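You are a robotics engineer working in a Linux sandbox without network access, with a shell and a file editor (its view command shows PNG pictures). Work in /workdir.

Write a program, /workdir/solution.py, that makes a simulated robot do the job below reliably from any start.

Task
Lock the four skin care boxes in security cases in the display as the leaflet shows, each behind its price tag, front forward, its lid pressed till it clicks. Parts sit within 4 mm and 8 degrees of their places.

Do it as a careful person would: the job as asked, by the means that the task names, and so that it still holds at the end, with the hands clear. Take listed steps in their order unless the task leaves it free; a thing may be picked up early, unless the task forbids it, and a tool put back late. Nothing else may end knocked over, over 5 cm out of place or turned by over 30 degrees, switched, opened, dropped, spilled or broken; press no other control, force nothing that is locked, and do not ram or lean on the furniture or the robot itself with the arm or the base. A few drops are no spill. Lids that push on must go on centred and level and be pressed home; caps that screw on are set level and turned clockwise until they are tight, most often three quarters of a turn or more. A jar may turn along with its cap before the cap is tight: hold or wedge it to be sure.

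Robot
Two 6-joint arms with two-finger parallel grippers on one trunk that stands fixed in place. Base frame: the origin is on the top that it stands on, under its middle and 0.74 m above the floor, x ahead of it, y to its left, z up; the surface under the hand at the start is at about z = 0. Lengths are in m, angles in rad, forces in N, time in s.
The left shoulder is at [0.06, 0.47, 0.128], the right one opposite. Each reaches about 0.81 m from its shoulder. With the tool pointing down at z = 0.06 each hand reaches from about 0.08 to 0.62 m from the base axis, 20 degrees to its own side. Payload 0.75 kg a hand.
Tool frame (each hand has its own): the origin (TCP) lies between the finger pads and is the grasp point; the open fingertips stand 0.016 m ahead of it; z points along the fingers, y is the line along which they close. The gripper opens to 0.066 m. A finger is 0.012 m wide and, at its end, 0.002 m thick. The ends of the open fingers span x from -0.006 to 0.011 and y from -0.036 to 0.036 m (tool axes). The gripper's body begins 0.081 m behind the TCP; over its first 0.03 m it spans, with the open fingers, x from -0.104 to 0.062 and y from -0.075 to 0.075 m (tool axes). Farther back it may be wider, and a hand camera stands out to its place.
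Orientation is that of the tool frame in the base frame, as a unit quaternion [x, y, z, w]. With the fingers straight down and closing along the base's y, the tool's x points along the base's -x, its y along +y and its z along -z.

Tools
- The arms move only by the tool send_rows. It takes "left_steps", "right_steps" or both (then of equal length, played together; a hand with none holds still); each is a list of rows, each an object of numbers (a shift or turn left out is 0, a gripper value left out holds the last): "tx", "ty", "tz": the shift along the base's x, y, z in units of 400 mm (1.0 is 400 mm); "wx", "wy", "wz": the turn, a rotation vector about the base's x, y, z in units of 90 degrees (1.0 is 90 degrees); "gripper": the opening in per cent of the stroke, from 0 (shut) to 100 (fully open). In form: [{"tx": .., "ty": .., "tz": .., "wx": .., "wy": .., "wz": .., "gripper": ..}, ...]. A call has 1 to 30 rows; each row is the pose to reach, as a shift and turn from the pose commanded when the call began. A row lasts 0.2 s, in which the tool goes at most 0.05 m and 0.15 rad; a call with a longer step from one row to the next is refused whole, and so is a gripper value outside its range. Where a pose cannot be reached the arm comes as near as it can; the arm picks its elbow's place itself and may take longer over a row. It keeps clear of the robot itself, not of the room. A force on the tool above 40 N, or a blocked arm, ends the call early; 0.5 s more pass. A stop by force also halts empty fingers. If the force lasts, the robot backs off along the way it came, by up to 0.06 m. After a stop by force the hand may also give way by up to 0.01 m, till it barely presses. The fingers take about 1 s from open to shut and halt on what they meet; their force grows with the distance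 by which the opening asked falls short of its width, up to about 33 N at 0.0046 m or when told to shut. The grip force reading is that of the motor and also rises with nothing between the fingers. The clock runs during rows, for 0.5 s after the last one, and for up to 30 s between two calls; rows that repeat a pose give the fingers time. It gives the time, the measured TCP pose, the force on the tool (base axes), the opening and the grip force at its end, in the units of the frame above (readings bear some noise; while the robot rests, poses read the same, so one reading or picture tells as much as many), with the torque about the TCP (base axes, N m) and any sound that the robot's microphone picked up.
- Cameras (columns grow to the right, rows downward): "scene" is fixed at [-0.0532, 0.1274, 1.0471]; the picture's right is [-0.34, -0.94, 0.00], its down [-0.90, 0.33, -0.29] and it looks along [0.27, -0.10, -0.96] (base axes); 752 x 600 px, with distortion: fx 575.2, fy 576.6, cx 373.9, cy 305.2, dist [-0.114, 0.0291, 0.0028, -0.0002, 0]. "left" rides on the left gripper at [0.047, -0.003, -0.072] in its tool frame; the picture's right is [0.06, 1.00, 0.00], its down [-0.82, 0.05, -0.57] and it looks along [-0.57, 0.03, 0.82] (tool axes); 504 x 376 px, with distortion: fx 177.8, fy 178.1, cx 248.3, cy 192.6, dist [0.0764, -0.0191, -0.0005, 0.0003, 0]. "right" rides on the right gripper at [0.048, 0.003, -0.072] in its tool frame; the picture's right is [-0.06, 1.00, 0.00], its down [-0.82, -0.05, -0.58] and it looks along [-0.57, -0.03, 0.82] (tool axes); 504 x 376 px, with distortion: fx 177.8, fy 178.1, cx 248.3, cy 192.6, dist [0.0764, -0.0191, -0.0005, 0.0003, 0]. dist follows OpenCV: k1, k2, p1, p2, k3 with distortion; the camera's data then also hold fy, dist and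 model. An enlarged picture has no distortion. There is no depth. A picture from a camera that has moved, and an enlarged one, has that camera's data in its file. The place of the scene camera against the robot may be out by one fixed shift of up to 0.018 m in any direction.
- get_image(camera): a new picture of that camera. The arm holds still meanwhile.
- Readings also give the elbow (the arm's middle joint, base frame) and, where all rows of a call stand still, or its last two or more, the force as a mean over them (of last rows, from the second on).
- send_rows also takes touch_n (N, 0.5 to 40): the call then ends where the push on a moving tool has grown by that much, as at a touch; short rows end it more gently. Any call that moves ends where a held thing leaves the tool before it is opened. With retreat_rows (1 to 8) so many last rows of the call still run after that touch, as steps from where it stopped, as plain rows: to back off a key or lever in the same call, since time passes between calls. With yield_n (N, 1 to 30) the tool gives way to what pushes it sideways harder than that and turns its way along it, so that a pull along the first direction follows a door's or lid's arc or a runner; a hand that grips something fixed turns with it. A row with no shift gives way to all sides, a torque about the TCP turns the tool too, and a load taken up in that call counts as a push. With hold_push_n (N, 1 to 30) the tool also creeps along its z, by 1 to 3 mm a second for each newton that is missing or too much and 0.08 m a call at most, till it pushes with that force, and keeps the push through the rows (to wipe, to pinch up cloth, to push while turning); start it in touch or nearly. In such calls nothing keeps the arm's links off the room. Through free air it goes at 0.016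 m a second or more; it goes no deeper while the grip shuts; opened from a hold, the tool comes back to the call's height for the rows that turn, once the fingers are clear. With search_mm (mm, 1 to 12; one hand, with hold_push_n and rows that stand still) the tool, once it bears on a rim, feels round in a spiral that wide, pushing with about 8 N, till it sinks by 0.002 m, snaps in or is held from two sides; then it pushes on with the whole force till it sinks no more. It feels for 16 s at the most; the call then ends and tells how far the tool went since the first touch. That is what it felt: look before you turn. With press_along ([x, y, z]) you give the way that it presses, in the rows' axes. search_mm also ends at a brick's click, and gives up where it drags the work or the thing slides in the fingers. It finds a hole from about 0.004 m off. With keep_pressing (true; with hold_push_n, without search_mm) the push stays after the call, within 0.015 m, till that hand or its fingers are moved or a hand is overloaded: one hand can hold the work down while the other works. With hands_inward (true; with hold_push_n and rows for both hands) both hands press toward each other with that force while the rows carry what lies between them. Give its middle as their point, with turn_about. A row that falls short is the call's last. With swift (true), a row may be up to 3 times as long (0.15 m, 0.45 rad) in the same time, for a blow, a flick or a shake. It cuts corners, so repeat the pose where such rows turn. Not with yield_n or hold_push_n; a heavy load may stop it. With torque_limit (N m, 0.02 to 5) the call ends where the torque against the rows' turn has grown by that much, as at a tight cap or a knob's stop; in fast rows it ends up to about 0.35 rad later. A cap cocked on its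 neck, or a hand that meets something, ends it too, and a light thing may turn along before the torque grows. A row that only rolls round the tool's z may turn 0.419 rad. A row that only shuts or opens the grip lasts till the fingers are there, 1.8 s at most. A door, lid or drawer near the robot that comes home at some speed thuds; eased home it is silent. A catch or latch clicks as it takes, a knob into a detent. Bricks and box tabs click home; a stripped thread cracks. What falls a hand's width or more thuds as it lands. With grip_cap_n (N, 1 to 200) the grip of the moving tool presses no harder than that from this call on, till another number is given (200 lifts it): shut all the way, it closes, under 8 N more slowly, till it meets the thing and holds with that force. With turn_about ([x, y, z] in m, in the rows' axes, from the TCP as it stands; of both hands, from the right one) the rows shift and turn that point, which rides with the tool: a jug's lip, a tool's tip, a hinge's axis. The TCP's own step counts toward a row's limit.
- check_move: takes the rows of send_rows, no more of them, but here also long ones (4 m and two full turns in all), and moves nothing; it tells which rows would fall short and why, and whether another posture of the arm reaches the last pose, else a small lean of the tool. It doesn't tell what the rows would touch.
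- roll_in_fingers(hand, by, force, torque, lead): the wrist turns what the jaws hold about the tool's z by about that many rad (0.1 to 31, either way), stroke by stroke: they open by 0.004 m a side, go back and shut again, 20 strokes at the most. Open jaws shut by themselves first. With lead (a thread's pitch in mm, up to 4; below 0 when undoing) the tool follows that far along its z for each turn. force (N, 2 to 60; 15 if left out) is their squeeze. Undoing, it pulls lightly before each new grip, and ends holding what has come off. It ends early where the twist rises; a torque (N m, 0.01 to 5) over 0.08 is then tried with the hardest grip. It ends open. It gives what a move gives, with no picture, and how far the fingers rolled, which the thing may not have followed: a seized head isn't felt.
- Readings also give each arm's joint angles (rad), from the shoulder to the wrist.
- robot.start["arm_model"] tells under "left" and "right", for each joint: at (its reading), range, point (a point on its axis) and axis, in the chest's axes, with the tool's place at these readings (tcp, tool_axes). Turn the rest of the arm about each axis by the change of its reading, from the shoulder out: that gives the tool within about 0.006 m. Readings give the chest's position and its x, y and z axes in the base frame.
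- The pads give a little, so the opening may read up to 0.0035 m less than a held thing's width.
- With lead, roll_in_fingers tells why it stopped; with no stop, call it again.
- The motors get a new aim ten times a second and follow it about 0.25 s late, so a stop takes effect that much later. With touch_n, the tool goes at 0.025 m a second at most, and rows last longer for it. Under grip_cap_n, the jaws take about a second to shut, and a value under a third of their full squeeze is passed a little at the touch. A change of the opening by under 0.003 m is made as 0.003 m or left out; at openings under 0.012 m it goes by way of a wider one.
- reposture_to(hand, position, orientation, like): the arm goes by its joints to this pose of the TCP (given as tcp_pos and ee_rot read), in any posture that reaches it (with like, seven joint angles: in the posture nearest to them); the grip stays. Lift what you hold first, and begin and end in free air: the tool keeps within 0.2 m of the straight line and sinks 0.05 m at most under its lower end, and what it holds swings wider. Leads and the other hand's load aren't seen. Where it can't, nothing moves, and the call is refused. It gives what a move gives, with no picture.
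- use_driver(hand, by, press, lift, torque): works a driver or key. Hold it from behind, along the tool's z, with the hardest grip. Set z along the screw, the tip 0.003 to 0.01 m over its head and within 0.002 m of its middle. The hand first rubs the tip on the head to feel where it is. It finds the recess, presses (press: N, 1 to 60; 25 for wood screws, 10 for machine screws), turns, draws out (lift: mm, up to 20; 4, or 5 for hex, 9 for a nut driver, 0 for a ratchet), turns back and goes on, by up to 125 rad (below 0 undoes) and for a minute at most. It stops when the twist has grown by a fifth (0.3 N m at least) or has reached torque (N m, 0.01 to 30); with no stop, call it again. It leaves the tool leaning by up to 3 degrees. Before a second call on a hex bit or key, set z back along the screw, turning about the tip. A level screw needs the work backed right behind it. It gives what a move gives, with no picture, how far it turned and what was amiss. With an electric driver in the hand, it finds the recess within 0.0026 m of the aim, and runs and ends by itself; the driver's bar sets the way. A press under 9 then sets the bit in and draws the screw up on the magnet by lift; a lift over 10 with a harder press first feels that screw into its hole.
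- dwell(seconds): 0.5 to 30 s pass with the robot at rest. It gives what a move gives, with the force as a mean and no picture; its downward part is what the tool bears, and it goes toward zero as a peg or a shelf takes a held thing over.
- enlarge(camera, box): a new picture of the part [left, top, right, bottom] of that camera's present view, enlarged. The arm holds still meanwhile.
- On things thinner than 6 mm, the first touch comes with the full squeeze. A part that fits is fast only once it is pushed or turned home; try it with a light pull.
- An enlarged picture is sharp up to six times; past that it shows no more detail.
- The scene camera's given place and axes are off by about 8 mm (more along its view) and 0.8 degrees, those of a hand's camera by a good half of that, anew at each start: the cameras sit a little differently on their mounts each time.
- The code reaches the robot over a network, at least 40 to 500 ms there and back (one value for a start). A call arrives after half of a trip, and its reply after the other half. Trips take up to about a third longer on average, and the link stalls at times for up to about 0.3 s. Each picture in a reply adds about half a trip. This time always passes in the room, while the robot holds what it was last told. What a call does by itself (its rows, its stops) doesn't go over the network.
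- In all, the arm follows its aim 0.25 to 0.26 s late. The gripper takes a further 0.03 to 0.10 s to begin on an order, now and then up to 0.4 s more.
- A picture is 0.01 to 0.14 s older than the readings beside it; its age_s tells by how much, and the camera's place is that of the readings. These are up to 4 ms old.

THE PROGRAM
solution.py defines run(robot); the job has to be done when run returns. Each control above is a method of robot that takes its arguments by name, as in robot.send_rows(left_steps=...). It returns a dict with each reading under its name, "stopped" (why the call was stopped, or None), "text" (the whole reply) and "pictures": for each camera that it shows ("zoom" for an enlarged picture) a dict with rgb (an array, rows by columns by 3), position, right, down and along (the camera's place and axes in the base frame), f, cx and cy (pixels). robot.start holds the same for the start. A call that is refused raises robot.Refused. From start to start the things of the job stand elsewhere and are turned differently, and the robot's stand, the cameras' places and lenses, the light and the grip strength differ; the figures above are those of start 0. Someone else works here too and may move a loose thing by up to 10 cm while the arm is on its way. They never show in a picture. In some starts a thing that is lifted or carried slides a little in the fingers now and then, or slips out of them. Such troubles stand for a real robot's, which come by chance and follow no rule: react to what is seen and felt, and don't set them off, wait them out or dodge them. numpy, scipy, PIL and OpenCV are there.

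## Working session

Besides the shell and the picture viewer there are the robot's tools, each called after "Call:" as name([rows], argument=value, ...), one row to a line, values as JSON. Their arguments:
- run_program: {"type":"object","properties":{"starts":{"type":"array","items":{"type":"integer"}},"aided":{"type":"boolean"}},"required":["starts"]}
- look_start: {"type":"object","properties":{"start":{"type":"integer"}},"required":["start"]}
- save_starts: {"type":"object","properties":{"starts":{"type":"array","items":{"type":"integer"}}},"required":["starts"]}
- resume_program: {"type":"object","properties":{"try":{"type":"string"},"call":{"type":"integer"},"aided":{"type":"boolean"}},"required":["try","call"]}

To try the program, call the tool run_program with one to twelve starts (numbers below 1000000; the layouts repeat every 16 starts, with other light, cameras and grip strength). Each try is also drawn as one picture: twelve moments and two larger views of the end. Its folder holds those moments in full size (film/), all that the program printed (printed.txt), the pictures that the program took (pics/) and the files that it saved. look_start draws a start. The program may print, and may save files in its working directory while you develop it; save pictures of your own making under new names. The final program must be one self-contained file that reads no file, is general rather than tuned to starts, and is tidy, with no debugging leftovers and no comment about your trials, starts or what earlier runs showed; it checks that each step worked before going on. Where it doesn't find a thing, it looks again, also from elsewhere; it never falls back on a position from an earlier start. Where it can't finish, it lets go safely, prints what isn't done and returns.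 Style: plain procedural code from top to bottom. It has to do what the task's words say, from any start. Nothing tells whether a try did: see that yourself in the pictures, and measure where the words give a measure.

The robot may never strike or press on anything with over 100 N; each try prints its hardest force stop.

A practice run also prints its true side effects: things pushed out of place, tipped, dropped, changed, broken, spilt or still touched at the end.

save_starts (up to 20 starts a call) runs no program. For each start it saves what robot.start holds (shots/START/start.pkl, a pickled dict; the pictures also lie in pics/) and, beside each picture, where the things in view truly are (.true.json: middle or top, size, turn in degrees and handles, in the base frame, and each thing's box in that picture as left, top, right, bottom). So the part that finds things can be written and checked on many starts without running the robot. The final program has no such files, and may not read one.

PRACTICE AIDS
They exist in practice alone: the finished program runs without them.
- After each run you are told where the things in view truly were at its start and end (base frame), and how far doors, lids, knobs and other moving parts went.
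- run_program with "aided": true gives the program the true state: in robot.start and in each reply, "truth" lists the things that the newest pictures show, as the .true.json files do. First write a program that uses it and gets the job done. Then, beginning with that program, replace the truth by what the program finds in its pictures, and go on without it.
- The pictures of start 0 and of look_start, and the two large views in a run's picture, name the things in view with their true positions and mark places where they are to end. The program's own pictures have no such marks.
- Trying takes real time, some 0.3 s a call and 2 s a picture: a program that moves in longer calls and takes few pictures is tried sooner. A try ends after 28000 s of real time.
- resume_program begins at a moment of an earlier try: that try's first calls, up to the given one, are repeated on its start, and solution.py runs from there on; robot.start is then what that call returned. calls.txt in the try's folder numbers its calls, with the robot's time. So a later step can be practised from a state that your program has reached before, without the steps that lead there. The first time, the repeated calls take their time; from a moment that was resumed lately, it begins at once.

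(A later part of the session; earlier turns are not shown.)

```bash
cd /workdir && cat src/30_arm* src/35_motion* src/40_eyes*
```

```text
# ---------------------------------------------------------------- arm geometry

UPPER_ARM, ELBOW_OFFSET, FOREARM, HAND_LENGTH = np.hypot(0.3, 0.06), np.arctan2(0.06, 0.3), 0.3, 0.1997
JOINT_LOW = np.array([-2.9, -1.7, 0.3, -1.6, 0.15, -3.02])
JOINT_HIGH = np.array([2.9, 1.2, 3.05, 1.6, 2.18, 3.02])


def links(hand, q):
    """Elbow, wrist, tool pose and joint axes at these joint angles."""
    waist = rot_z(q[0])
    fore = waist @ rot_y(q[1] + q[2])
    rolled = fore @ rot_z(q[3])
    R = rolled @ rot_y(q[4]) @ rot_z(q[5])
    elbow = SHOULDER[hand] + UPPER_ARM * (waist @ rot_y(q[1] + ELBOW_OFFSET))[:, 2]
    wrist = elbow + FOREARM * fore[:, 2]
    axes = np.array([UP, waist[:, 1], waist[:, 1], fore[:, 2], rolled[:, 1], R[:, 2]])
    return elbow, wrist, pose(wrist + HAND_LENGTH * R[:, 2], R), axes


def tool_pose(hand, q):
    return links(hand, q)[2]


def joint_angles(hand, T):
    """Joint angles for a tool pose; beyond reach, those of the stretched arm."""
    w = T[:3, 3] - HAND_LENGTH * T[:3, 2] - SHOULDER[hand]
    c = np.clip((w @ w - UPPER_ARM ** 2 - FOREARM ** 2) / (2 * UPPER_ARM * FOREARM), -1, 0.975)
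    bend, swing = np.arccos(c), bearing(w)
    lean = np.arctan2(np.hypot(w[0], w[1]), w[2]) - np.arctan2(FOREARM * np.sin(bend), UPPER_ARM + FOREARM * c)
    M = (rot_z(swing) @ rot_y(lean + bend)).T @ T[:3, :3]
    return np.array([swing, lean - ELBOW_OFFSET, bend + ELBOW_OFFSET, np.arctan2(M[1, 2], M[0, 2]),
                     np.arccos(np.clip(M[2, 2], -1, 1)), np.arctan2(M[2, 1], -M[2, 0])])


def joint_room(q):
    """The least distance of any joint from its limit."""
    return min((q - JOINT_LOW).min(), (JOINT_HIGH - q).min())


def jacobian(hand, q):
    elbow, wrist, T, axes = links(hand, q)
    pivots = np.array([SHOULDER[hand], SHOULDER[hand], elbow, wrist, wrist, wrist])
    return np.c_[np.cross(axes, T[:3, 3] - pivots), axes].T


def lever(arm_vector):
    """How a nudge of a frame moves a frame that is fixed to it at this distance."""
    A = np.eye(6)
    A[:3, 3:] = np.cross(arm_vector, np.eye(3))
    return A


# ---------------------------------------------------------------- moving by the readings

LAG_UP = np.array([3.0, -2.0, 1.0, 3.0, 5.0, 3.0]) / 1000
LAG_DOWN = np.array([-3.0, -36.0, -15.0, -3.0, -4.0, -3.0]) / 1000


def reading(job, hand):
    return pose(job["reply"][hand + "_tcp_pos"], Rotation.from_quat(job["reply"][hand + "_ee_rot"]).as_matrix())


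def reposture(job, hand, T):
    """Go to a pose in free air, a long swing by stages; the pose commanded is then known exactly."""
    start, end, side = joint_angles(hand, reading(job, hand)), joint_angles(hand, T), -np.sign(SHOULDER[hand][1])
    job[hand]["synced"] = False
    for q in np.linspace(start, end, int(abs(end[0] - start[0]) / 1.2) + 2)[1:]:
        T = tool_pose(hand, q)
        job["reply"] = job["robot"].reposture_to(hand=hand, position=T[:3, 3].tolist(),
                                                 orientation=Rotation.from_matrix(T[:3, :3]).as_quat().tolist(),
                                                 like=np.insert(q * [side, 1, 1, side, 1, side], 2, 0).tolist())
        job[hand]["command"] = T
    job[hand]["synced"] = True


def rows_to(start, poses):
    """Rows from a commanded pose through these poses; past half a turn, they keep turning the same way."""
    steps = [offset(T, start) for T in poses]
    for before, step in zip(steps, steps[1:]):
        step[3:] -= 2 * np.pi * unit(step[3:]) * (norm(step[3:] - before[3:]) > np.pi)
    return [dict(zip(("tx", "ty", "tz", "wx", "wy", "wz"), (step / np.repeat([0.4, np.pi / 2], 3)).tolist())) for step in steps]


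def send(job, hand, commands, opening=None):
    """Play commanded poses, with more rows between those that lie too far apart."""
    arm = job[hand]
    poses = []
    for T in commands:
        last = poses[-1] if poses else arm["command"]
        d = offset(T, last)
        n = int(max(norm(d[:3]) / 0.049, norm(d[3:]) / 0.148)) + 1
        poses += [nudged(last, d * (i + 1) / n) for i in range(n)]
    while poses:
        batch = list(itertools.takewhile(lambda T: norm(offset(T, arm["command"])[3:]) < 2.9, poses[:30]))
        rows = rows_to(arm["command"], batch)
        if opening is not None:
            for row in rows:
                row["gripper"] = float(np.clip(100 * opening / STROKE, 0, 100))
        reply = job["reply"] = job["robot"].send_rows(**{hand + "_steps": rows})
        arm["command"], poses = batch[-1], poses[len(batch):]
        if arm["load"] and any(sound in str(reply.get("heard")) for sound in ("snap", "click")):
            arm["load"]["clicked"] = True
        if "out of reach" in reply["text"]:
            arm["failed"].append(true_tool(hand, joint_angles(hand, batch[-1]), arm["errors"]))
        if reply["stopped"] or "out of reach" in reply["text"]:
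            for side in HANDS if reply["stopped"] else [hand]:
                job[side].update(command=reading(job, side), synced=False)
            raise Trouble("the %s arm fell short: %s" % (hand, reply["stopped"] or "out of reach"))


def lag_scale(hand, q):
    """The shoulder's friction grows with the load of the outstretched arm."""
    return np.array([1, max(norm((links(hand, q)[1] - SHOULDER[hand])[:2]), 0.12) / 0.43, 1, 1, 1, 1])


def follow(job, hand, path, opening=None):
    """Take the joints along a path, each commanded ahead by its friction lag, and learn that lag anew."""
    arm = job[hand]
    first = last = joint_angles(hand, reading(job, hand))
    ahead = (joint_angles(hand, arm["command"]) - first) / lag_scale(hand, first)
    way, commands = np.zeros(6), []
    for q in path:
        going = np.abs(q - last) > 0.0012
        way = np.where(going, np.sign(q - last), way)
        last = np.where(going, q, last)
        lag = np.where(way > 0, arm["lag_up"], np.where(way < 0, arm["lag_down"], ahead))
        commands.append(tool_pose(hand, np.clip(q + lag * lag_scale(hand, q), JOINT_LOW - 0.1, JOINT_HIGH + 0.015)))
    send(job, hand, commands + commands[-1:], opening)
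    now = joint_angles(hand, reading(job, hand))
    behind = (joint_angles(hand, arm["command"]) - now) / lag_scale(hand, now)
    if arm["synced"] and np.abs(now - path[-1]).max() < 0.02:
        arm["lag_up"] += 0.5 * (way > 0) * np.clip(behind - arm["lag_up"], -0.006, 0.006)
        arm["lag_down"] += 0.5 * (way < 0) * np.clip(behind - arm["lag_down"], -0.006, 0.006)


def timed(hand, corners, speed):
    """Joint angles, one set a row, along a line of joint angles; it starts and ends slowly."""
    poses = [tool_pose(hand, q) for q in corners]
    steps = [offset(b, a) for a, b in zip(poses, poses[1:])]
    marks = np.r_[0, np.cumsum([max(norm(d[:3]) / (0.2 * speed), norm(d[3:]) / 0.13, 1e-6) for d in steps])]
    pace = np.ones(int(marks[-1] + 1.9))
    pace[0] *= 0.7
    pace[-1] *= 0.35
    at = np.cumsum(pace) / pace.sum() * marks[-1]
    return np.array([np.interp(at, marks, column) for column in np.transpose(corners)]).T


# ---------------------------------------------------------------- where a hand truly is
# The readings are off by errors that the hand camera reveals.  A Kalman filter keeps them for each arm:
# joint offsets (6), sag (2), the foot's place (6), the tool's seat (6) and a rest that changes on the way (6).

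ERROR_SIZE = np.r_[[2.5 * DEG] * 6, [DEG] * 2, [2 * MM] * 3, [0.3 * DEG] * 3, [2 * MM] * 3, [0.6 * DEG] * 3, [MM] * 3, [0.3 * DEG] * 3]


def sag(q, errors):
    return np.array([0, errors[6] * (np.sin(q[1]) + np.sin(q[1] + q[2]) - 1), errors[7] * (np.sin(q[1] + q[2]) - 1), 0, 0, 0])


def foot_error(hand, errors):
    return nudged(pose(SHOULDER[hand]), errors[8:14]) @ pose(-SHOULDER[hand])


def true_tool(hand, q, errors):
    """The tool's true pose at these readings of the joints."""
    T = tool_pose(hand, q + errors[:6] + sag(q, errors))
    return nudged(foot_error(hand, errors) @ T @ nudged(pose(), errors[14:20]), errors[20:])


def joints_for(job, hand, T):
    """The readings of the joints at which the tool truly has this pose."""
    errors = job[hand]["errors"]
    T = inverse(foot_error(hand, errors)) @ nudged(T, -errors[20:]) @ inverse(nudged(pose(), errors[14:20]))
    q = joint_angles(hand, T) - errors[:6]
    return q - sag(q, errors)


def joints_now(job, hand):
    return joint_angles(hand, reading(job, hand))


def tool_now(job, hand):
    return true_tool(hand, joints_now(job, hand), job[hand]["errors"])


def error_gradient(hand, q, errors, mount):
    """The true pose of what is mounted on the tool, and how it moves with each error."""
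    T = true_tool(hand, q, errors) @ mount
    return T, np.array([offset(true_tool(hand, q, errors + 1e-5 * e) @ mount, T) / 1e-5 for e in np.eye(len(errors))]).T


def doubt_at(job, hand, q):
    """How far the tool may be from where it is thought to be at these joint angles (one standard deviation)."""
    H = error_gradient(hand, q, job[hand]["errors"], pose())[1][:3]
    return np.sqrt(np.linalg.eigvalsh(H @ job[hand]["doubt"] @ H.T).max())


def camera_mount(picture, given):
    """How well a picture shows the open fingers, and where the hand camera sits by them."""
    fits = []
    for depth in (-8 * MM, 0, 8 * MM):
        fingers = dict(kind="fingers", pose=pose(given[:3, 2] * depth), cov=spread(8, 0.5))
        for shift, _ in best_shifts(picture, [visible_edges(picture, given, fingers)], 30, 2, 1):
            fingers["pose"] = shifted(fingers["pose"], given[:3, :2] @ shift * 0.07 / picture["f"])
            fits += fit([picture], steady(given), [fingers])[1]
    best = max(fits, key=lambda fingers: fingers["support"], default=dict(support=0, pose=pose()))
    return best["support"], inverse(best["pose"]) @ given if best["support"] > 0.4 else given


def mask_fingers(job, hand, picture):
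    covered = np.zeros_like(picture["free"])
    for side in (-1, 1):
        outline = finger_outline(side, job["reply"][hand + "_width"])
        rest = outline[[3, 0, 0]] + np.array([(1.5, 200, 0), (-10, 200, -25), (-10, 3, -25)]) * MM * [1, side, 1]
        cv2.fillPoly(covered, [np.rint(project(picture, job[hand]["mount"], np.r_[outline, rest])[0]).astype(np.int32)], 1)
    covered[:16] = 1
    picture["free"] &= 1 - cv2.dilate(covered, np.ones((7, 7), np.uint8))
    return picture


def picture_of(job, camera):
    return prepare(job["robot"].get_image(camera=camera)["pictures"][camera])


def among(thing, things):
    return any(thing is other for other in things)


def without(job, thing):
    """The job as it would stand without this thing."""
    return dict(job, things=[other for other in job["things"] if other is not thing])


def on_table(job):
    """The things whose place is known and that no hand holds."""
    return [thing for thing in job["things"] if not thing.get("lost") and not thing.get("held")]


def present_grip(picture, arm):
    """The grip that fits the picture best: the last one, or one to which the load can have slid between the pads."""
    eye = steady(arm["mount"])
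    load = dict(arm["load"], held=False, pose=inverse(arm["grip"]), cov=spread(2, 3))
    last = fit([picture], eye, [load], (5, 3, 2))[1][0]
    if last["support"] > 0.8:
        return arm["grip"]
    guesses = []
    for turn, drop, sideways in itertools.product(np.arange(-30, 31, 5) * DEG, np.arange(-4, 25, 4) * MM, np.arange(-12, 13, 3) * MM):
        T = pose(PAD + (sideways, 0, drop), rot_y(turn)) @ pose(-PAD) @ load["pose"]
        edges = visible_edges(picture, eye["pose"], dict(load, pose=T))
        guesses += [(score - 0.3 * abs(turn), T) for _, score in best_shifts(picture, [edges], 3, 3, 1)]
    best, most = arm["grip"], last["support"] + 0.1
    for _, T in sorted(guesses, key=lambda guess: -guess[0])[:6]:
        new = fit([picture], eye, [dict(load, pose=T, cov=spread(np.array([5, 1, 5]), np.array([2, 6, 1])))])[1][0]
        merit = new["support"] * min(1, new["seen"] / max(last["seen"], 1)) ** 0.5 - 0.4 * norm(offset(new["pose"], load["pose"])[3:])
        if merit > most:
            best, most = inverse(new["pose"]), merit
    return best


def anchored(job, thing):
    """A part has little play in its slot, so each picture reckons it from its place anew."""
    kind = thing["kind"]
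    if thing.get("slot") is None:
        return thing
    return dict(thing, prior=turned_like(goal_pose(job, kind, thing["slot"]), thing["pose"], kind),
                cov=resting(1.3, 1.5) if kind in BOXES else resting(0.8, 1))


def learn_errors(arm, hand, q, camera):
    """Correct an arm's errors by the measured pose of its camera."""
    before = arm["errors"]
    for _ in range(3):
        eye, H = error_gradient(hand, q, arm["errors"], arm["mount"])
        S = H @ arm["doubt"] @ H.T
        gain = arm["doubt"] @ H.T @ np.linalg.inv(S)
        arm["errors"] = before + gain @ (offset(camera["pose"], eye) + H @ (arm["errors"] - before))
    arm["doubt"] = arm["doubt"] - gain @ (S - camera["cov"]) @ gain.T


def look(job, hand, focus=(), picture=None):
    """Measure the hand, its load and the things in its view.  False if the picture doesn't match what is expected."""
    picture = mask_fingers(job, hand, picture or picture_of(job, hand))
    arm, q = job[hand], joints_now(job, hand)
    kept = np.r_[np.ones(20), np.full(6, np.exp(-norm(q - arm["looked_at"]) / 0.3))]
    arm["errors"] = arm["errors"] * kept
    arm["doubt"] = arm["doubt"] * np.outer(kept, kept) + np.diag(ERROR_SIZE ** 2 * np.r_[np.full(20, 0.0004), 1.15 - kept[20:] ** 2])
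    arm["looked_at"] = q
    eye, H = error_gradient(hand, q, arm["errors"], arm["mount"])
    camera = dict(pose=eye, cov=H @ arm["doubt"] @ H.T)
    blur = 2.5 * picture["f"] * np.sqrt(np.trace(camera["cov"][3:, 3:]) / 3 + np.trace(camera["cov"][:3, :3]) / 3 / 0.17 ** 2)
    load = [arm["load"]] if arm["load"] else []
    for thing in load:
        arm["grip"] = present_grip(picture, arm)
        thing["pose"] = eye @ inverse(arm["grip"] @ arm["mount"])
        thing["cov"] = lever(thing["pose"][:3, 3] - tool_now(job, hand)[:3, 3])
        thing["cov"] = thing["cov"] @ spread(2, 3) @ thing["cov"].T
    known = on_table(job) + load
    amount = {id(thing): visible_edges(picture, eye, thing, known)["weight"].sum() for thing in known}
    near = [t for t in on_table(job) if amount[id(t)] > 3 and t["kind"] != "leaflet" and (among(t, focus) or not t.get("missed"))]
    chosen = load + sorted(near, key=lambda t: -amount[id(t)] - 1000 * among(t, focus))[:7]
    others = [thing for thing in known if not among(thing, chosen)]
    start = [anchored(job, thing) for thing in chosen]
    refined, fitted = align(picture, camera, start, others, blur if blur > 7 else 0)
    if match(fitted) < 0.8:
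        wider = align(picture, camera, start, others, max(1.5 * blur, 16))
        if match(wider[1]) > match(fitted) + 0.03:
            refined, fitted = wider
    arm.update(picture=picture, eye=refined)
    for thing in known:
        thing.update(seen=0, support=0)
    for thing, new in zip(chosen, fitted):
        thing.update(seen=new["seen"], support=new["support"])
    for thing, new in zip(load, fitted):
        if confirmed(thing):
            arm["grip"] = inverse(new["pose"]) @ refined["pose"] @ inverse(arm["mount"])
            thing["pose"] = new["pose"] if match(fitted) >= 0.5 else tool_now(job, hand) @ inverse(arm["grip"])
    if match(fitted) < 0.5:
        return False
    learn_errors(arm, hand, q, refined)
    for thing, new in list(zip(chosen, fitted))[len(load):]:
        if thing["kind"] == "display":
            if confirmed(thing) and thing.get("missed"):
                thing.update(pose=new["pose"], cov=resting(0.8, 0.2), missed=False)
        elif confirmed(thing):
            close_by = norm((new["pose"] - refined["pose"])[:2, 3]) < 0.13
            if thing.get("slot") is None or close_by and thing["seen"] > 12 and thing["support"] > 0.75:
                thing.update(pose=new["pose"], cov=new["cov"] + resting(0.4, 0.4))
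            if not among(thing, focus):
                read(picture, refined["pose"], thing, known)
            thing["missed"] = False
        elif thing["seen"] > 18 and thing["support"] < 0.2 and thing.get("slot") is None:
            thing["missed"] = True
    return True


def confirmed(thing):
    """Whether the last picture showed a thing where it is thought to be.  Less will do for one that is hard to make out."""
    return thing["seen"] > 6 and thing["support"] > max(0.55 - 0.04 * thing.get("failures", 0), 0.43)


# ---------------------------------------------------------------- the scene camera

STAND = dict(kind="stand", pose=pose(), cov=spread(0.3, 0.03))


def enlarged(job, picture, point):
    """An enlarged picture of the scene camera that shows some 0.3 m round a point."""
    at, depth = project(picture, job["scene"]["pose"], point)
    ray = (at - picture["centre"]) / picture["f"]
    uv = picture["centre"] + picture["f"] * ray * (1 + np.dot(picture["barrel"], [ray @ ray, (ray @ ray) ** 2]))
    whole = np.array(picture["free"].shape[::-1])
    half = whole / np.clip(2500 * depth / picture["f"], 1.5, 6) / 2
    uv = np.clip(uv, half, whole - half)
    return prepare(job["robot"].enlarge(camera="scene", box=[int(v) for v in np.r_[uv - half, uv + half]])["pictures"]["zoom"])


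def calibrated(picture):
    """The scene camera, fitted to what stands fixed on the table from starts at several distances and rolls."""
    starts = [picture["given"] @ pose(UP * depth * MM, rot_z(roll * DEG)) for depth in (-30, -15, 0, 15, 30) for roll in (-0.8, 0.8)]
    return max((align(picture, dict(pose=T, cov=spread(12, 0.8)), [STAND], [], 45) for T in starts), key=lambda fitted: match(fitted[1]))


def first_survey(job):
    """Calibrate the scene camera and find the things in its picture."""
    picture = picture_of(job, "scene")
    given = dict(pose=picture["given"], cov=spread(12, 0.8))
    camera, plates = calibrated(picture)
    camera = camera if match(plates) > 0.4 else given
    things = search(picture, camera, [kind for kind in COUNT for _ in range(COUNT[kind])], [], 0.38)
    pictures = [picture]
    for reaches in ((5, 3, 2, 2), (8, 5, 3, 2, 2)):
        start = [dict(thing, cov=resting(10, 5)) for thing in things]
        camera, (_, *things) = fit(pictures, dict(given, pose=camera["pose"], prior=given["pose"]), [STAND] + start, reaches)
        job["scene"] = camera
        if len(pictures) == 1:
            points = [t["pose"][:3, 3] for t in things if t["kind"] in BOXES or (t["kind"] != "display" and t["merit"] < 0.7)]
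            points += [p for t in things if t["kind"] == "display" for p in place(t["pose"], [(-0.09, 0, 0), (0.09, 0, 0)])]
            pictures += [enlarged(job, picture, point) for point in points]
    things = [t for t in things if t["support"] > (0.3 if t["kind"] == "leaflet" else 0.5)]
    job["things"] = [dict(t, cov=t["cov"] + resting(0.4, 0.4 * (t["kind"] != "display"))) for t in things]
    job["bare"] = without_parts(picture, camera["pose"], job["things"])
    for thing, zoom in itertools.product(job["things"], pictures[1:]):
        read(zoom, camera["pose"], thing, job["things"])
```

```bash
cd /workdir && cat src/27_fallen* 
```

```text
# ---------------------------------------------------------------- finding a thing that fell or was moved

def silhouettes(picture, camera, things, margin):
    """The pixels that these things cover, with a margin."""
    covered = np.zeros_like(picture["free"])
    for thing in things:
        corners = np.array(list(itertools.product((-0.5, 0.5), repeat=3))) * (SIZE[thing["kind"]] + 2 * margin)
        uv = project(picture, camera, place(thing["pose"], corners))[0]
        cv2.fillConvexPoly(covered, cv2.convexHull(np.rint(uv).astype(np.int32)), 1)
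    return covered


def parts_among(things):
    return [thing for thing in things if thing["kind"] not in ("display", "leaflet")]


def without_parts(picture, camera, things):
    """The picture's colours with the parts painted out."""
    covered = silhouettes(picture, camera, parts_among(things), 7 * MM)
    return cv2.inpaint(np.clip(picture["rgb"], 0, 255).astype(np.uint8), covered, 5, cv2.INPAINT_TELEA).astype(np.float32)


def covered_by(picture, camera, chain):
    """The pixels that a chain of balls covers; each row of it is a middle and a radius."""
    covered, balls = np.zeros_like(picture["free"]), np.linspace(chain[:-1], chain[1:], 16).reshape(-1, 4)
    for uv, depth, radius in zip(*project(picture, camera, balls[:, :3]), balls[:, 3]):
        if depth > 0.05:
            cv2.circle(covered, np.rint(uv).astype(int).tolist(), int(radius * picture["f"] / depth), 1, -1)
    return covered


def arm_chain(hand, q):
    elbow, wrist, T, _ = links(hand, q)
    upper = (rot_z(q[0]) @ rot_y(q[1]))[:, 2]
    middles = [SHOULDER[hand] + length * upper for length in (0, 0.09, 0.25)] + [elbow, wrist, place(T, (-0.02, 0, -0.1)), T[:3, 3]]
    return np.c_[middles, (0.055, 0.035, 0.04, 0.07, 0.06, 0.1, 0.06)]


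def robot_cover(job, picture):
    """The pixels of a scene picture that the arms, the post or its head may cover."""
    chains = [np.array([(0, 0, 0.03, 0.04), (-0.02, 0, 0.11, 0.026), (-0.15, 0, 0.55, 0.026), (-0.13, 0, 0.62, 0.03), (-0.12, 0, 0.68, 0.07)])]
    chains += [arm_chain(hand, joints_now(job, hand)) for hand in HANDS]
    return np.max([covered_by(picture, job["scene"]["pose"], chain) for chain in chains], axis=0)


def unexplained(job, picture):
    """The pixels of a scene picture that differ from the bare table and that neither a known thing nor the robot covers."""
    now, bare = [cv2.GaussianBlur(rgb, (0, 0), 1) + 15 for rgb in (picture["rgb"], job["bare"])]
    ratio = np.log(now / bare)
    ratio -= np.median(ratio, axis=(0, 1))
    light = ratio.mean(axis=-1)
    changed = ((light < -0.45) | (light > 0.25) | (norm(ratio - light[..., None]) > 0.08)).astype(np.uint8)
    covered = silhouettes(picture, job["scene"]["pose"], parts_among(on_table(job)), 3 * MM) | robot_cover(job, picture)
    return cv2.morphologyEx(changed & picture["free"] & (1 - covered), cv2.MORPH_OPEN, np.ones((2, 2), np.uint8))


def changed_patches(picture, camera, changed, size):
    """The largest patches of changed pixels over the table that a thing of this size could make, each as its pixels."""
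    uv = np.argwhere(changed)[:, ::-1].astype(float)
    spots = np.array([sighted(picture, camera, at, 0.03) for at in uv]).reshape(-1, 3)
    inside = np.all((spots[:, :2] > TABLE[0, 0, :2]) & (spots[:, :2] < TABLE[-1, -1, :2]), axis=1)
    uv, patches = uv[inside], []
    while len(uv) > 25 and len(patches) < 4:
        trials = uv[::len(uv) // 200 + 1]
        radius = 0.6 * size * picture["f"] / norm(spots[inside].mean(axis=0) - camera[:3, 3])
        middle = trials[np.argmax([(norm(uv - at) < radius).sum() for at in trials])]
        near = norm(uv - uv[norm(uv - middle) < 1.3 * radius].mean(axis=0)) < 1.3 * radius
        patches += [uv[near]] * bool(near.sum() > 25)
        uv = uv[~near] if near.sum() > 25 else uv[:0]
    return patches


def attitudes(kind):
    """Turns, some 15 degrees apart, that cover the ways in which a thing can lie."""
    period, turns = 90 if SIZE[kind][0] == SIZE[kind][1] else 180, []
    for lean in range(0, 91 if kind in BOXES else 181, 15):
        count = max(1, round(period * np.sin(lean * DEG) / 15))
        for roll, turn in itertools.product(np.arange(count) * period / count, range(0, 360 if lean % 180 else period, 15)):
            turns.append(rot_z(turn * DEG) @ rot_x(lean * DEG) @ rot_z(roll * DEG))
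    return turns


def flat(T):
    return np.abs(T[2, :3]).max() > 0.998


def half_height(kind, R):
    """How far a thing reaches below its middle."""
    return np.abs(R[2, :3]) @ SIZE[kind] / 2


def over_display(job, point):
    return np.all(np.abs(place(inverse(display_of(job)["pose"]), point)[:2]) < SIZE["display"][:2] / 2 + 3 * MM)


def poses_near(job, zoom, kind, spot, turns):
    """Fits of a thing near a spot in an enlarged picture: flat on the table or on the display, or aslant at any height."""
    eye, known = job["scene"]["pose"], on_table(job)
    uv, depth = project(zoom, eye, spot)
    radius, guesses, fits = 0.42 * SIZE[kind].max() * zoom["f"] / depth, [], []
    for R in turns:
        thing = dict(kind=kind, tumbled=True, pose=pose(sighted(zoom, eye, uv, half_height(kind, R) + 0.012), R))
        shifts = best_shifts(zoom, [visible_edges(zoom, eye, thing)], radius, max(1, round(radius / 10)), 1)
        guesses += [(score, uv + shift, R) for shift, score in shifts]
    for _, at, R in sorted(guesses, key=lambda guess: -guess[0])[:8 + len(turns) // 40]:
        for level in (0, SIZE["display"][2]) if flat(R) else (0.02,):
            thing = dict(kind=kind, tumbled=True, aslant=not flat(R), cov=resting(20, 15) if flat(R) else spread(15, 12),
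                         pose=pose(sighted(zoom, eye, at, half_height(kind, R) + level), R))
            if thing["aslant"]:
                thing["pose"] = fit([zoom], steady(eye), [thing], (10, 8, 5, 3))[1][0]["pose"]
                fits += fit([zoom], steady(eye), [thing], (9, 6, 4, 3, 2, 2))[1]
            elif (level > 0) == over_display(job, thing["pose"][:3, 3]):
                thing = fit([zoom], steady(eye), [thing], (9, 6, 4, 3, 2, 2), known)[1][0]
                fits += [] if any(overlap(thing, other) for other in known) else [thing]
    return fits


def rated(zoom, eye, thing, covers):
    """A fit with its merit: by its edges, by its colour and by the share of the changed pixels that it covers."""
    colour = min(1, 0.55 + filled(zoom, eye, thing, []) * 0.9) * (filled(zoom, eye, thing, []) > 0.1)
    merit = thing["support"] * min(1, thing["seen"] / 20) * colour * min(1, 0.2 + covers)
    return dict(thing, merit=merit - 0.06 * thing["aslant"], zoom=zoom)


def seen_twice(job, found):
    """Whether a fit only shows again a like thing whose place is known."""
    return any(np.array_equal(SIZE[other["kind"]], SIZE[found["kind"]]) and norm(other["pose"][:3, 3] - found["pose"][:3, 3]) < 0.025
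               for other in on_table(job) if not other.get("missed"))


def fits_in_scene(job, picture, kind, enough):
    """The poses in which the scene camera may show a missing thing, the likeliest first.  The search ends at a merit that is enough."""
    eye, known, fits = job["scene"]["pose"], on_table(job), []
    for slot in seats_for(job, kind):
        thing = dict(kind=kind, aslant=False, pose=goal_pose(job, kind, slot), cov=resting(2, 3))
        zoom = enlarged(job, picture, thing["pose"][:3, 3])
        fits.append(rated(zoom, eye, fit([zoom], steady(eye), [thing], (9, 6, 4, 3, 2), known)[1][0], 1))
    patches = changed_patches(picture, eye, unexplained(job, picture), SIZE[kind].max())
    patches += [np.argwhere(silhouettes(picture, eye, [other], 0))[:, ::-1] for other in known if other.get("missed")]
    patches = [(patch.astype(int), sighted(picture, eye, patch.mean(axis=0), 0.03)) for patch in patches if len(patch)]
    zooms = [enlarged(job, picture, spot) for _, spot in patches]
    for aslant, ((patch, spot), zoom) in itertools.product((False, True), zip(patches, zooms)):
        if not aslant or max([thing["merit"] for thing in fits] + [0]) < enough:
            for thing in poses_near(job, zoom, kind, spot, [R for R in attitudes(kind) if flat(R) != aslant]):
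                fits.append(rated(zoom, eye, thing, silhouettes(picture, eye, [thing], 3 * MM)[patch[:, 1], patch[:, 0]].mean()))
    distinct = []
    for thing in sorted(fits, key=lambda thing: -thing["merit"] - 0.15 * (not thing["aslant"])):
        repeated = seen_twice(job, thing) or any(within(thing["pose"], other["pose"], kind, 6 * MM, 8 * DEG) for other in distinct)
        if thing["merit"] > 0.3 and not repeated:
            distinct.append(thing)
    return sorted(distinct[:6], key=lambda thing: -thing["merit"])


def turned_like(T, like, kind):
    """Among the poses that give a thing the same outline, the one that is turned most like another."""
    return min((T @ S for S in symmetries(kind, kind in BOXES)), key=lambda T: norm(offset(T, like)[3:]))


def within(T, other, kind, shift, turn):
    d = offset(turned_like(T, other, kind), other)
    return norm(d[:3]) < shift and norm(d[3:]) < turn


def afloat(job, thing):
    """Whether a thing would neither lie on the table nor have anything to lean on."""
    T, kind = thing["pose"], thing["kind"]
    lying = np.abs(T[2, :3]).max() > 0.995 and T[2, 3] < half_height(kind, T) + 5 * MM
    return not lying and clearance([pose()], bounds([thing]), obstacles(job)[1:] + FOOT_ROOM) > 6 * MM


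def cross_checked(job, picture, camera, guess):
    """A fit in the scene camera's picture, refined and rated anew in a hand camera's, which tells its distance."""
    ray, kind = unit(guess["pose"][:3, 3] - job["scene"]["pose"][:3, 3]), guess["kind"]
    loose = spread(1.5, 5)
    loose[:3, :3] += np.outer(ray, ray) * (10 * MM) ** 2
    starts = [] if guess["aslant"] else [dict(guess, cov=resting(2, 3))]
    starts += [dict(guess, pose=shifted(guess["pose"], ray * depth), cov=loose, aslant=True) for depth in np.arange(-96, 37, 12) * MM]
    fits = [fit([picture], camera, [start], (8, 5, 3, 2, 2), on_table(job))[1][0] for start in starts
            if start["pose"][2, 3] > half_height(kind, start["pose"]) - 8 * MM]
    most = max([thing["seen"] for thing in fits] + [20])
    for thing in fits:
        thing["support"] *= min(1, thing["seen"] / (0.5 * most))
        unlikely = 0.12 * thing["aslant"] + 0.25 * afloat(job, thing)
        thing["merit"] = (guess["merit"] + thing["support"] - unlikely) / 2 * (not seen_twice(job, thing))
    return max(fits, key=lambda thing: thing["merit"], default=dict(guess, merit=0))
```

```bash
cd /workdir && cat src/50_plan*
```

```text
# ---------------------------------------------------------------- keeping clear

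# Blocks round a finger (y counted from its pad) and round the gripper's body: from and to along x, y, z in mm.
FINGER_BLOCKS = (((-8, 13), (0, 8), (0, 17)), ((-15, 16), (0, 15), (-18, 0)),
                 ((-21, 20), (0, 23), (-36, -18)), ((-28, 30), (0, 42), (-81, -36)))
BODY_BLOCKS = (((-104, 62), (-75, 75), (-111, -81)), ((-110, 62), (-75, 75), (-240, -111)))
# The table, the robot's post and the arms' feet.
FIXED = [(pose((0.3, 0, -0.05)), (3, 3, 0.1)), (pose((0, 0, 0.4)), (0.045, 0.045, 0.8)), (pose((0, 0, 0.03)), (0.1, 0.1, 0.06))] + [
    (pose(SHOULDER[hand] * [1, 1, 0]), size) for hand in HANDS for size in ((0.11, 0.11, 0.26), (0.155, 0.145, 0.2), (0.17, 0.17, 0.012))]
# The round room that each foot takes up for whatever is carried past it.
FOOT_ROOM = [(pose(SHOULDER[hand] * [1, 1, 0], rot_z(a)), (0.222, 0.092, 0.19)) for hand in HANDS for a in np.arange(4) * np.pi / 4]


def hand_blocks(opening):
    spans = [np.array(block) * MM for block in BODY_BLOCKS]
    spans += [(np.array(block) * MM + [[0], [opening / 2], [0]]) * [[1], [side], [1]] for block in FINGER_BLOCKS for side in (-1, 1)]
    return [(pose(span.mean(axis=1)), np.ptp(span, axis=1)) for span in spans]


def bounds(things):
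    return [(thing["pose"], SIZE[thing["kind"]]) for thing in things]


def obstacles(job, but=()):
    return FIXED + bounds(thing for thing in on_table(job) if not among(thing, but))


def clearance(poses, moving, fixed, most=0.03):
    """The least gap, up to a limit, between blocks that ride on these poses and fixed blocks."""
    A = (np.asarray(poses)[:, None] @ np.array([T for T, _ in moving])).reshape(-1, 4, 4)
    a = np.tile([size for _, size in moving], (len(poses), 1)) / 2
    B, b = np.array([T for T, _ in fixed]), np.array([size for _, size in fixed]) / 2
    apart = np.einsum("nmi,mij->nmj", A[:, None, :3, 3] - B[:, :3, 3], B[:, :3, :3])
    i, j = np.nonzero(norm(np.maximum(np.abs(apart) - b, 0)) < norm(a)[:, None] + most)
    if not len(i):
        return most
    u, v = A[i, :3, :3].transpose(0, 2, 1), B[j, :3, :3].transpose(0, 2, 1)
    axes = np.concatenate([u, v, np.cross(u[:, :, None], v[:, None]).reshape(-1, 9, 3)], axis=1)
    axes = unit(axes) * (norm(axes) > 1e-3)[..., None]
    gaps = (np.abs(np.einsum("nki,ni->nk", axes, A[i, :3, 3] - B[j, :3, 3]))
            - np.einsum("nkl,nl->nk", np.abs(axes @ u.transpose(0, 2, 1)), a[i])
            - np.einsum("nkl,nl->nk", np.abs(axes @ v.transpose(0, 2, 1)), b[j]))
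    return min(most, np.where(norm(axes) > 0.5, gaps, -1).max(axis=1).min())


def straight(job, hand, start, end):
    """Joint angles along a straight line between true poses of the tool."""
    d = offset(end, start)
    count = int(max(norm(d[:3]) / 0.015, norm(d[3:]) / 0.08)) + 2
    return np.array([joints_for(job, hand, nudged(start, d * share)) for share in np.linspace(0, 1, count)])


def room(q):
    """How far a posture keeps from the joints' limits and from the stretched arm."""
    return min(joint_room(q), q[2] - 0.5)


def swerved(job, hand, line, by):
    """A line of joint angles whose middle keeps so much farther from the post."""
    poses = [true_tool(hand, q, job[hand]["errors"]) for q in line]
    bulges = by * np.sin(np.linspace(0, np.pi, len(line)))
    return np.array([joints_for(job, hand, shifted(T, bulge * unit(T[:3, 3] * [1, 1, 0]))) for T, bulge in zip(poses, bulges)])


def route(job, hand, start, end, moving, fixed, lowest=0.0):
    """Legs of joint angles from one true pose to another: up, across and down, as low as is clear.  None if there is no way."""
    errors, fixed = job[hand]["errors"], fixed + FOOT_ROOM
    ends = min(clearance([start, end], moving, fixed), 0.005) - MM
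    wanted = min(0.015 + 2 * doubt_at(job, hand, joints_for(job, hand, end)) + 0.15 * norm(start[:2, 3] - end[:2, 3]), 0.03)
    best, widest = None, 0.005
    for swerve, height in itertools.product((0, 0.07), np.arange(max(lowest, min(start[2, 3], end[2, 3])), 0.4, 0.012)):
        if widest > (0.014 if swerve else wanted):
            break
        above = [shifted(T, UP * max(0, height - T[2, 3])) for T in (start, end)]
        up, down = straight(job, hand, start, above[0]), straight(job, hand, above[1], end)
        across = np.linspace(up[-1], down[0], int(np.abs(up[-1] - down[0]).max() / 0.035) + 2)
        across = swerved(job, hand, across, swerve) if swerve else across
        gap = clearance([true_tool(hand, q, errors) for q in across], moving, fixed)
        if gap > widest and min(map(joint_room, np.r_[up, across, down])) > -0.02 and all(
                clearance([true_tool(hand, q, errors) for q in leg], moving, fixed) >= ends for leg in (up, down)):
            best, widest = [leg for leg in (up, across, down) if np.abs(leg[0] - leg[-1]).max() > 0.002], gap + MM
    return best


# ---------------------------------------------------------------- choosing a grip

GRIP_DEPTH = {"tall case": 21 * MM, "wide case": 16 * MM, "tall lid": 16 * MM, "wide lid": 16 * MM}
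LID_OVERLAP = 8 * MM
# The turns that lay a thing on each of its six sides.
SIDES = (np.eye(3), rot_x(np.pi / 2), rot_x(-np.pi / 2), rot_y(np.pi / 2), rot_y(-np.pi / 2), rot_x(np.pi))


def display_of(job):
    return next(thing for thing in job["things"] if thing["kind"] == "display")


def goal_pose(job, kind, slot):
    """Where a part belongs."""
    x, form, _ = POCKETS[slot]
    foot = POCKET_FLOOR + (BOX_FOOT if kind in BOXES else SIZE[form + " case"][2] - LID_OVERLAP if "lid" in kind else 0)
    return display_of(job)["pose"] @ pose((x, 0, foot + SIZE[kind][2] / 2 - SIZE["display"][2] / 2))


def entry_depth(kind, slot):
    """How far above its place a part's foot is level with the top of what it goes into or over."""
    case, box = SIZE[POCKETS[slot][1] + " case"][2], SIZE[POCKETS[slot][2]][2]
    if kind in BOXES:
        return case - BOX_FOOT
    return SIZE["display"][2] - POCKET_FLOOR if "case" in kind else box + BOX_FOOT - case + LID_OVERLAP


def up_axis(T):
    """The axis of a frame that points upward most nearly."""
    axes = np.r_[np.eye(3), -np.eye(3)]
    return axes[np.argmax(axes @ T[2, :3])]


def grips(thing, shallow):
    """Tool poses in a thing's frame by which it can be taken as it rests, with its width there: deep, shallow or by the fingertips."""
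    kind, size, up = thing["kind"], SIZE[thing["kind"]], up_axis(thing["pose"])
    for y in np.r_[np.eye(3), -np.eye(3)]:
        by_rim = y[2] and kind not in BOXES
        if y @ up == 0 and abs(y @ size) < 0.058 and not (by_rim and turns_to_go(kind, up) < 2):
            depth = (5 * MM if by_rim else GRIP_DEPTH.get(kind, 14 * MM), 3 * MM, -4.5 * MM)[shallow]
            anchor = up * (abs(up @ size) / 2 - depth)
            for tilt in range(-54, 55, 9) if depth > 0 else [0]:
                R = np.c_[np.cross(up, y), y, -up] @ rot_y(tilt * DEG)
                yield pose(anchor - R @ PAD, R), abs(y @ size)


def turns_to_go(kind, up):
    """How many quarter turns between the fingers bring a thing upright that has this axis up."""
    return 0 if up[2] > 0 else 2 if up[2] < 0 or up[1] and SIZE[kind][0] > 0.058 else 1


def reach_cost(job, hand, T, rise, moving, fixed):
    """What it costs to have the tool at a pose and straight above it; infinite where it can't be."""
    lean = np.arccos(min(1, -T[2, 2]))
    if abs(T[2, 1]) > 0.6 or lean > 58 * DEG:
        return np.inf
    least = min(room(joints_for(job, hand, shifted(T, UP * h))) for h in (0, rise))
    if least < 0.06:
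        return np.inf
    gap = clearance([shifted(T, UP * h) for h in np.linspace(0, rise, 4)], moving, fixed[1:], 0.015)
    if min(gap - 2 * MM, clearance([T], moving[:10], fixed[:1]) - 3 * MM) < 0:
        return np.inf
    tried = sum(norm(d[:2]) < 0.02 and norm(d[3:]) < 13 * DEG for d in (offset(T, other) for other in job[hand]["failed"]))
    return (lean / (30 * DEG)) ** 1.5 + 3 * max(0, 0.3 - least) + (0.015 - gap) / 0.006 + 3 * tried


def hover_rise(thing, T):
    """How far the tool rises from a grip till its fingertips stand well clear of the thing."""
    return thing["pose"][2, 3] + np.abs(thing["pose"][2, :3]) @ SIZE[thing["kind"]] / 2 + 0.04 - T[2, 3]


def let_near(job, hand, T, margin):
    """Whether the robot lets a hand come down to a pose, with this margin; close to the arm's foot it has a say of its own."""
    foot = SHOULDER[hand] * [1, 1, 0]
    if clearance([T], hand_blocks(STROKE), [(pose(foot), (0.18, 0.17, 0.2))]) > 0.025:
        return True
    nearer = shifted(T, unit(foot - T[:3, 3] * [1, 1, 0]) * margin)
    path = list(np.linspace(joints_now(job, hand), joints_for(job, hand, shifted(T, UP * 0.2)), 8)[1:])
    path += [joints_for(job, hand, shifted(nearer, UP * height)) for height in (0.06, 0.04, 0.02, 0)]
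    rows = rows_to(job[hand]["command"], [tool_pose(hand, q) for q in path])
    verdict = job["robot"].check_move(**{hand + "_steps": rows})["text"]
    return "body" not in verdict and "no clear posture" not in verdict


def pick_options(job, thing):
    """The ways of taking a thing, by its very top if need be; for one in a hand, the way it is held."""
    for hand in HANDS:
        if job[hand]["load"] is thing:
            return [dict(hand=hand, grip=job[hand]["grip"], width=job[hand]["width"], cost=0.0, thing=thing)]
    fixed, options = obstacles(job, [thing]), []
    for shallow in range(3 if thing.get("tumbled") or thing.get("failures") else 1):
        for hand, (grip, width) in itertools.product(HANDS if not options else (), grips(thing, shallow)):
            T = thing["pose"] @ grip
            cost = reach_cost(job, hand, T, hover_rise(thing, T), hand_blocks(min(STROKE, width + 0.02)) + hand_blocks(width)[2:4], fixed)
            if cost < np.inf and not let_near(job, hand, T, 10 * MM):
                cost += 2.5 if let_near(job, hand, T, MM) else np.inf
            if cost < np.inf:
                options.append(dict(hand=hand, grip=grip, width=width, cost=cost + 3 * shallow, thing=thing))
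    return options


def most_lean(kind, slot):
    """How far the tool may lean when it sets a thing down.  A lid is pressed, so the tool must stand straight over it."""
    return (58 if slot is None else 14 if "lid" in kind else 40) * DEG


def with_goals(job, options, goals, rise, fixed, lean):
    """Those ways of taking a thing that can also set it at one of the goals, the cheapest first."""
    plans = []
    for option, goal in itertools.product(options, goals):
        T = goal @ option["grip"]
        if -T[2, 2] > np.cos(lean):
            cost = reach_cost(job, option["hand"], T, rise, hand_blocks(min(STROKE, option["width"] + 0.012)), fixed)
            if cost < np.inf:
                plans.append(dict(option, goal=goal, cost=option["cost"] + cost))
    return sorted(plans, key=lambda plan: plan["cost"])


def in_slot(job, slot):
    """The parts that have been set into a slot: case, box, lid."""
    parts = [thing for thing in job["things"] if slot is not None and thing.get("slot") == slot]
    return sorted(parts, key=lambda thing: parts_of(slot).index(thing["kind"]))


def parts_of(slot):
    _, form, box = POCKETS[slot]
    return [form + " case", box, form + " lid"]


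def lacking(job, slot):
    return parts_of(slot)[len(in_slot(job, slot)):]


def seats_for(job, kind):
    """The slots that wait for a part of this size."""
    return [slot for slot in range(len(POCKETS)) for part in lacking(job, slot)[:1] if np.array_equal(SIZE[part], SIZE[kind])]


def in_the_way(job, thing, slot):
    """The loose parts that lie where a thing has to pass into its slot."""
    kind = thing["kind"]
    way = [shifted(goal_pose(job, kind, slot), UP * h) for h in np.linspace(0, entry_depth(kind, slot) + 0.015, 4)]
    return [other for other in parts_among(on_table(without(job, thing)))
            if other.get("slot") is None and clearance(way, [(pose(), SIZE[kind])], bounds([other])) < MM]


def direct_plans(job, thing, slot, options):
    """Ways to bring a thing to its slot, held near its top."""
    kind = thing["kind"]
    if unread(thing) or in_the_way(job, thing, slot):
        return []
    options = [option for option in options if place(option["grip"], PAD)[2] > SIZE[kind][2] / 2 - 23.5 * MM]
    goals = [goal_pose(job, kind, slot) @ S for S in ([pose()] if kind in BOXES else symmetries(kind))]
    fixed = obstacles(job, [thing] + in_slot(job, slot))
    plans = with_goals(job, options, goals, entry_depth(kind, slot) + 0.02, fixed, most_lean(kind, slot))
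    for plan in plans:
        blind = max(0, (plan["goal"] @ plan["grip"])[2, 0])
        plan.update(slot=slot, cost=plan["cost"] + 7 * blind)
    return plans


def free_spots(job, thing):
    """Places on the table with room for a thing and for the fingers round it."""
    spots = TABLE[30:140:5, 30:-30:5].reshape(-1, 3)
    free = np.full(len(spots), 0.05)
    for T, size in obstacles(job, [thing])[1:]:
        local = (spots + UP * 0.005 - T[:3, 3]) @ T[:3, :3]
        free = np.minimum(free, norm(np.maximum(np.abs(local) - np.array(size) / 2, 0)) - norm(SIZE[thing["kind"]][:2]) / 2)
    return spots[free > 0.015], free[free > 0.015]


def onward_cost(job, kind, T, slot):
    """What the next move costs for a thing at this pose: to its slot, or a quarter turn nearer to upright."""
    thing = dict(kind=kind, pose=T, read=True)
    options = pick_options(job, thing)
    if upright(T):
        return min([plan["cost"] for plan in direct_plans(job, thing, slot, options)] + [np.inf])
    better = [R for R in SIDES if turns_to_go(kind, up_axis(R)) < turns_to_go(kind, up_axis(T))]
    return min([option["cost"] for option in options for R in better if -R[2] @ option["grip"][:3, 2] > np.cos(50 * DEG)] + [np.inf])


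def detour_plans(job, thing, slot, options):
    """Ways to set a thing down on the table, as near to upright as can be, where it is better to take."""
    if not options:
        return []
    kind, (spots, free) = thing["kind"], free_spots(job, thing)
    near = SHOULDER[min(HANDS, key=lambda hand: norm(SHOULDER[hand] - goal_pose(job, kind, slot)[:3, 3]))]
    able = SHOULDER[min(options, key=lambda option: option["cost"])["hand"]]
    plans, fixed = [], obstacles(job, [thing])
    for turns in range(3):
        stretch = sum(np.maximum(0, np.abs(norm(spots - shoulder) - 0.38) - 0.1) for shoulder in ([able] if turns else [near, able]))
        chosen, sides = [], [R for R in SIDES if turns_to_go(kind, up_axis(R)) == turns]
        for spot in spots[np.argsort(stretch - 0.7 * free + 0.1 * norm(spots - thing["pose"][:3, 3]))]:
            if len(chosen) < 7 and all(norm(spot - other) > 0.05 for other in chosen):
                chosen.append(spot)
        for spot, turn in itertools.product(chosen if not plans else [], np.arange(0, 360, 45) * DEG):
            goals = [pose(spot + UP * half_height(kind, R), rot_z(turn) @ R) for R in sides]
            plans += with_goals(job, options, goals, 0.02, fixed, most_lean(kind, None))[:1]
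    rated_plans = []
    for plan in sorted(plans, key=lambda plan: plan["cost"]):
        if sum(plan["helps"] for plan in rated_plans) < 12:
            onward = onward_cost(without(job, thing), kind, plan["goal"], slot)
            rated_plans.append(dict(plan, slot=None, cost=plan["cost"] + 2 + min(onward, 12), helps=onward < np.inf))
    return rated_plans


def carrying(thing, grip, width):
    return hand_blocks(width) + [(inverse(grip), SIZE[thing["kind"]])]


def workable(job, plan):
    """Whether there is a way from the grip to the goal."""
    thing, grip = plan["thing"], plan["grip"]
    rise = 0.015 + (0 if plan["slot"] is None else entry_depth(thing["kind"], plan["slot"]))
    return route(job, plan["hand"], shifted(thing["pose"] @ grip, UP * 0.01), shifted(plan["goal"] @ grip, UP * rise),
                 carrying(thing, grip, plan["width"]), obstacles(job, [thing])) is not None


def slot_for(kind):
    return next(slot for slot in range(len(POCKETS)) if kind in parts_of(slot))


def preference(job, plan):
    """Cheap plans first; among like ones, the hand that is out and the low parts, which tall ones would hem in."""
    tall = plan["slot"] is not None and POCKETS[plan["slot"]][1] == "tall"
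    return plan["cost"] + 0.3 * job[plan["hand"]]["parked"] + 2.8 * tall + plan["thing"].get("failures", 0)


def best_of(job, plans, limit=np.inf):
    ranked = sorted((plan for plan in plans if plan["cost"] < limit), key=lambda plan: preference(job, plan))
    return next((plan for plan in ranked[:12] if workable(job, plan)), None)


def clearing_plan(job, stuck, slot):
    """A way to set aside a part that keeps a thing from being taken or from its slot."""
    places = np.array([stuck["pose"][:2, 3], goal_pose(job, stuck["kind"], slot)[:2, 3]])
    movable = [other for other in uncovered(job) if other is not stuck and (other.get("slot") is None or "case" in other["kind"])]
    if stuck.get("held") or not pick_options(dict(job, things=[thing for thing in job["things"] if not among(thing, movable)]), stuck):
        return None
    stuck["failures"] = stuck.get("failures", 0) + 1
    movable.sort(key=lambda other: (not pick_options(without(job, other), stuck), norm(places - other["pose"][:2, 3]).min()))
    plans = (best_of(job, detour_plans(job, other, slot_for(other["kind"]), pick_options(job, other))) for other in movable[:4])
    return next(filter(None, plans), None)


def plan_move(job, pairs):
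    """The best way to bring one of these things to its slot; else to a better place on the table; else to clear a neighbour away."""
    options = {id(thing): pick_options(job, thing) for thing, _ in pairs}
    due = [(thing, slot) for thing, slot in pairs if lacking(job, slot)[0] == thing["kind"] and not thing.get("held")]
    plans = [plan for thing, slot in due for plan in direct_plans(job, thing, slot, options[id(thing)])]
    plan = best_of(job, plans, 3.3) or best_of(job, plans + [
        plan for thing, slot in pairs for plan in detour_plans(job, thing, slot, options[id(thing)])
        if plan["helps"] or thing.get("held") or thing.get("tumbled")]) or clearing_plan(job, *pairs[0])
    if not plan:
        raise Trouble("no way to move the " + pairs[0][0]["kind"])
    return plan
```

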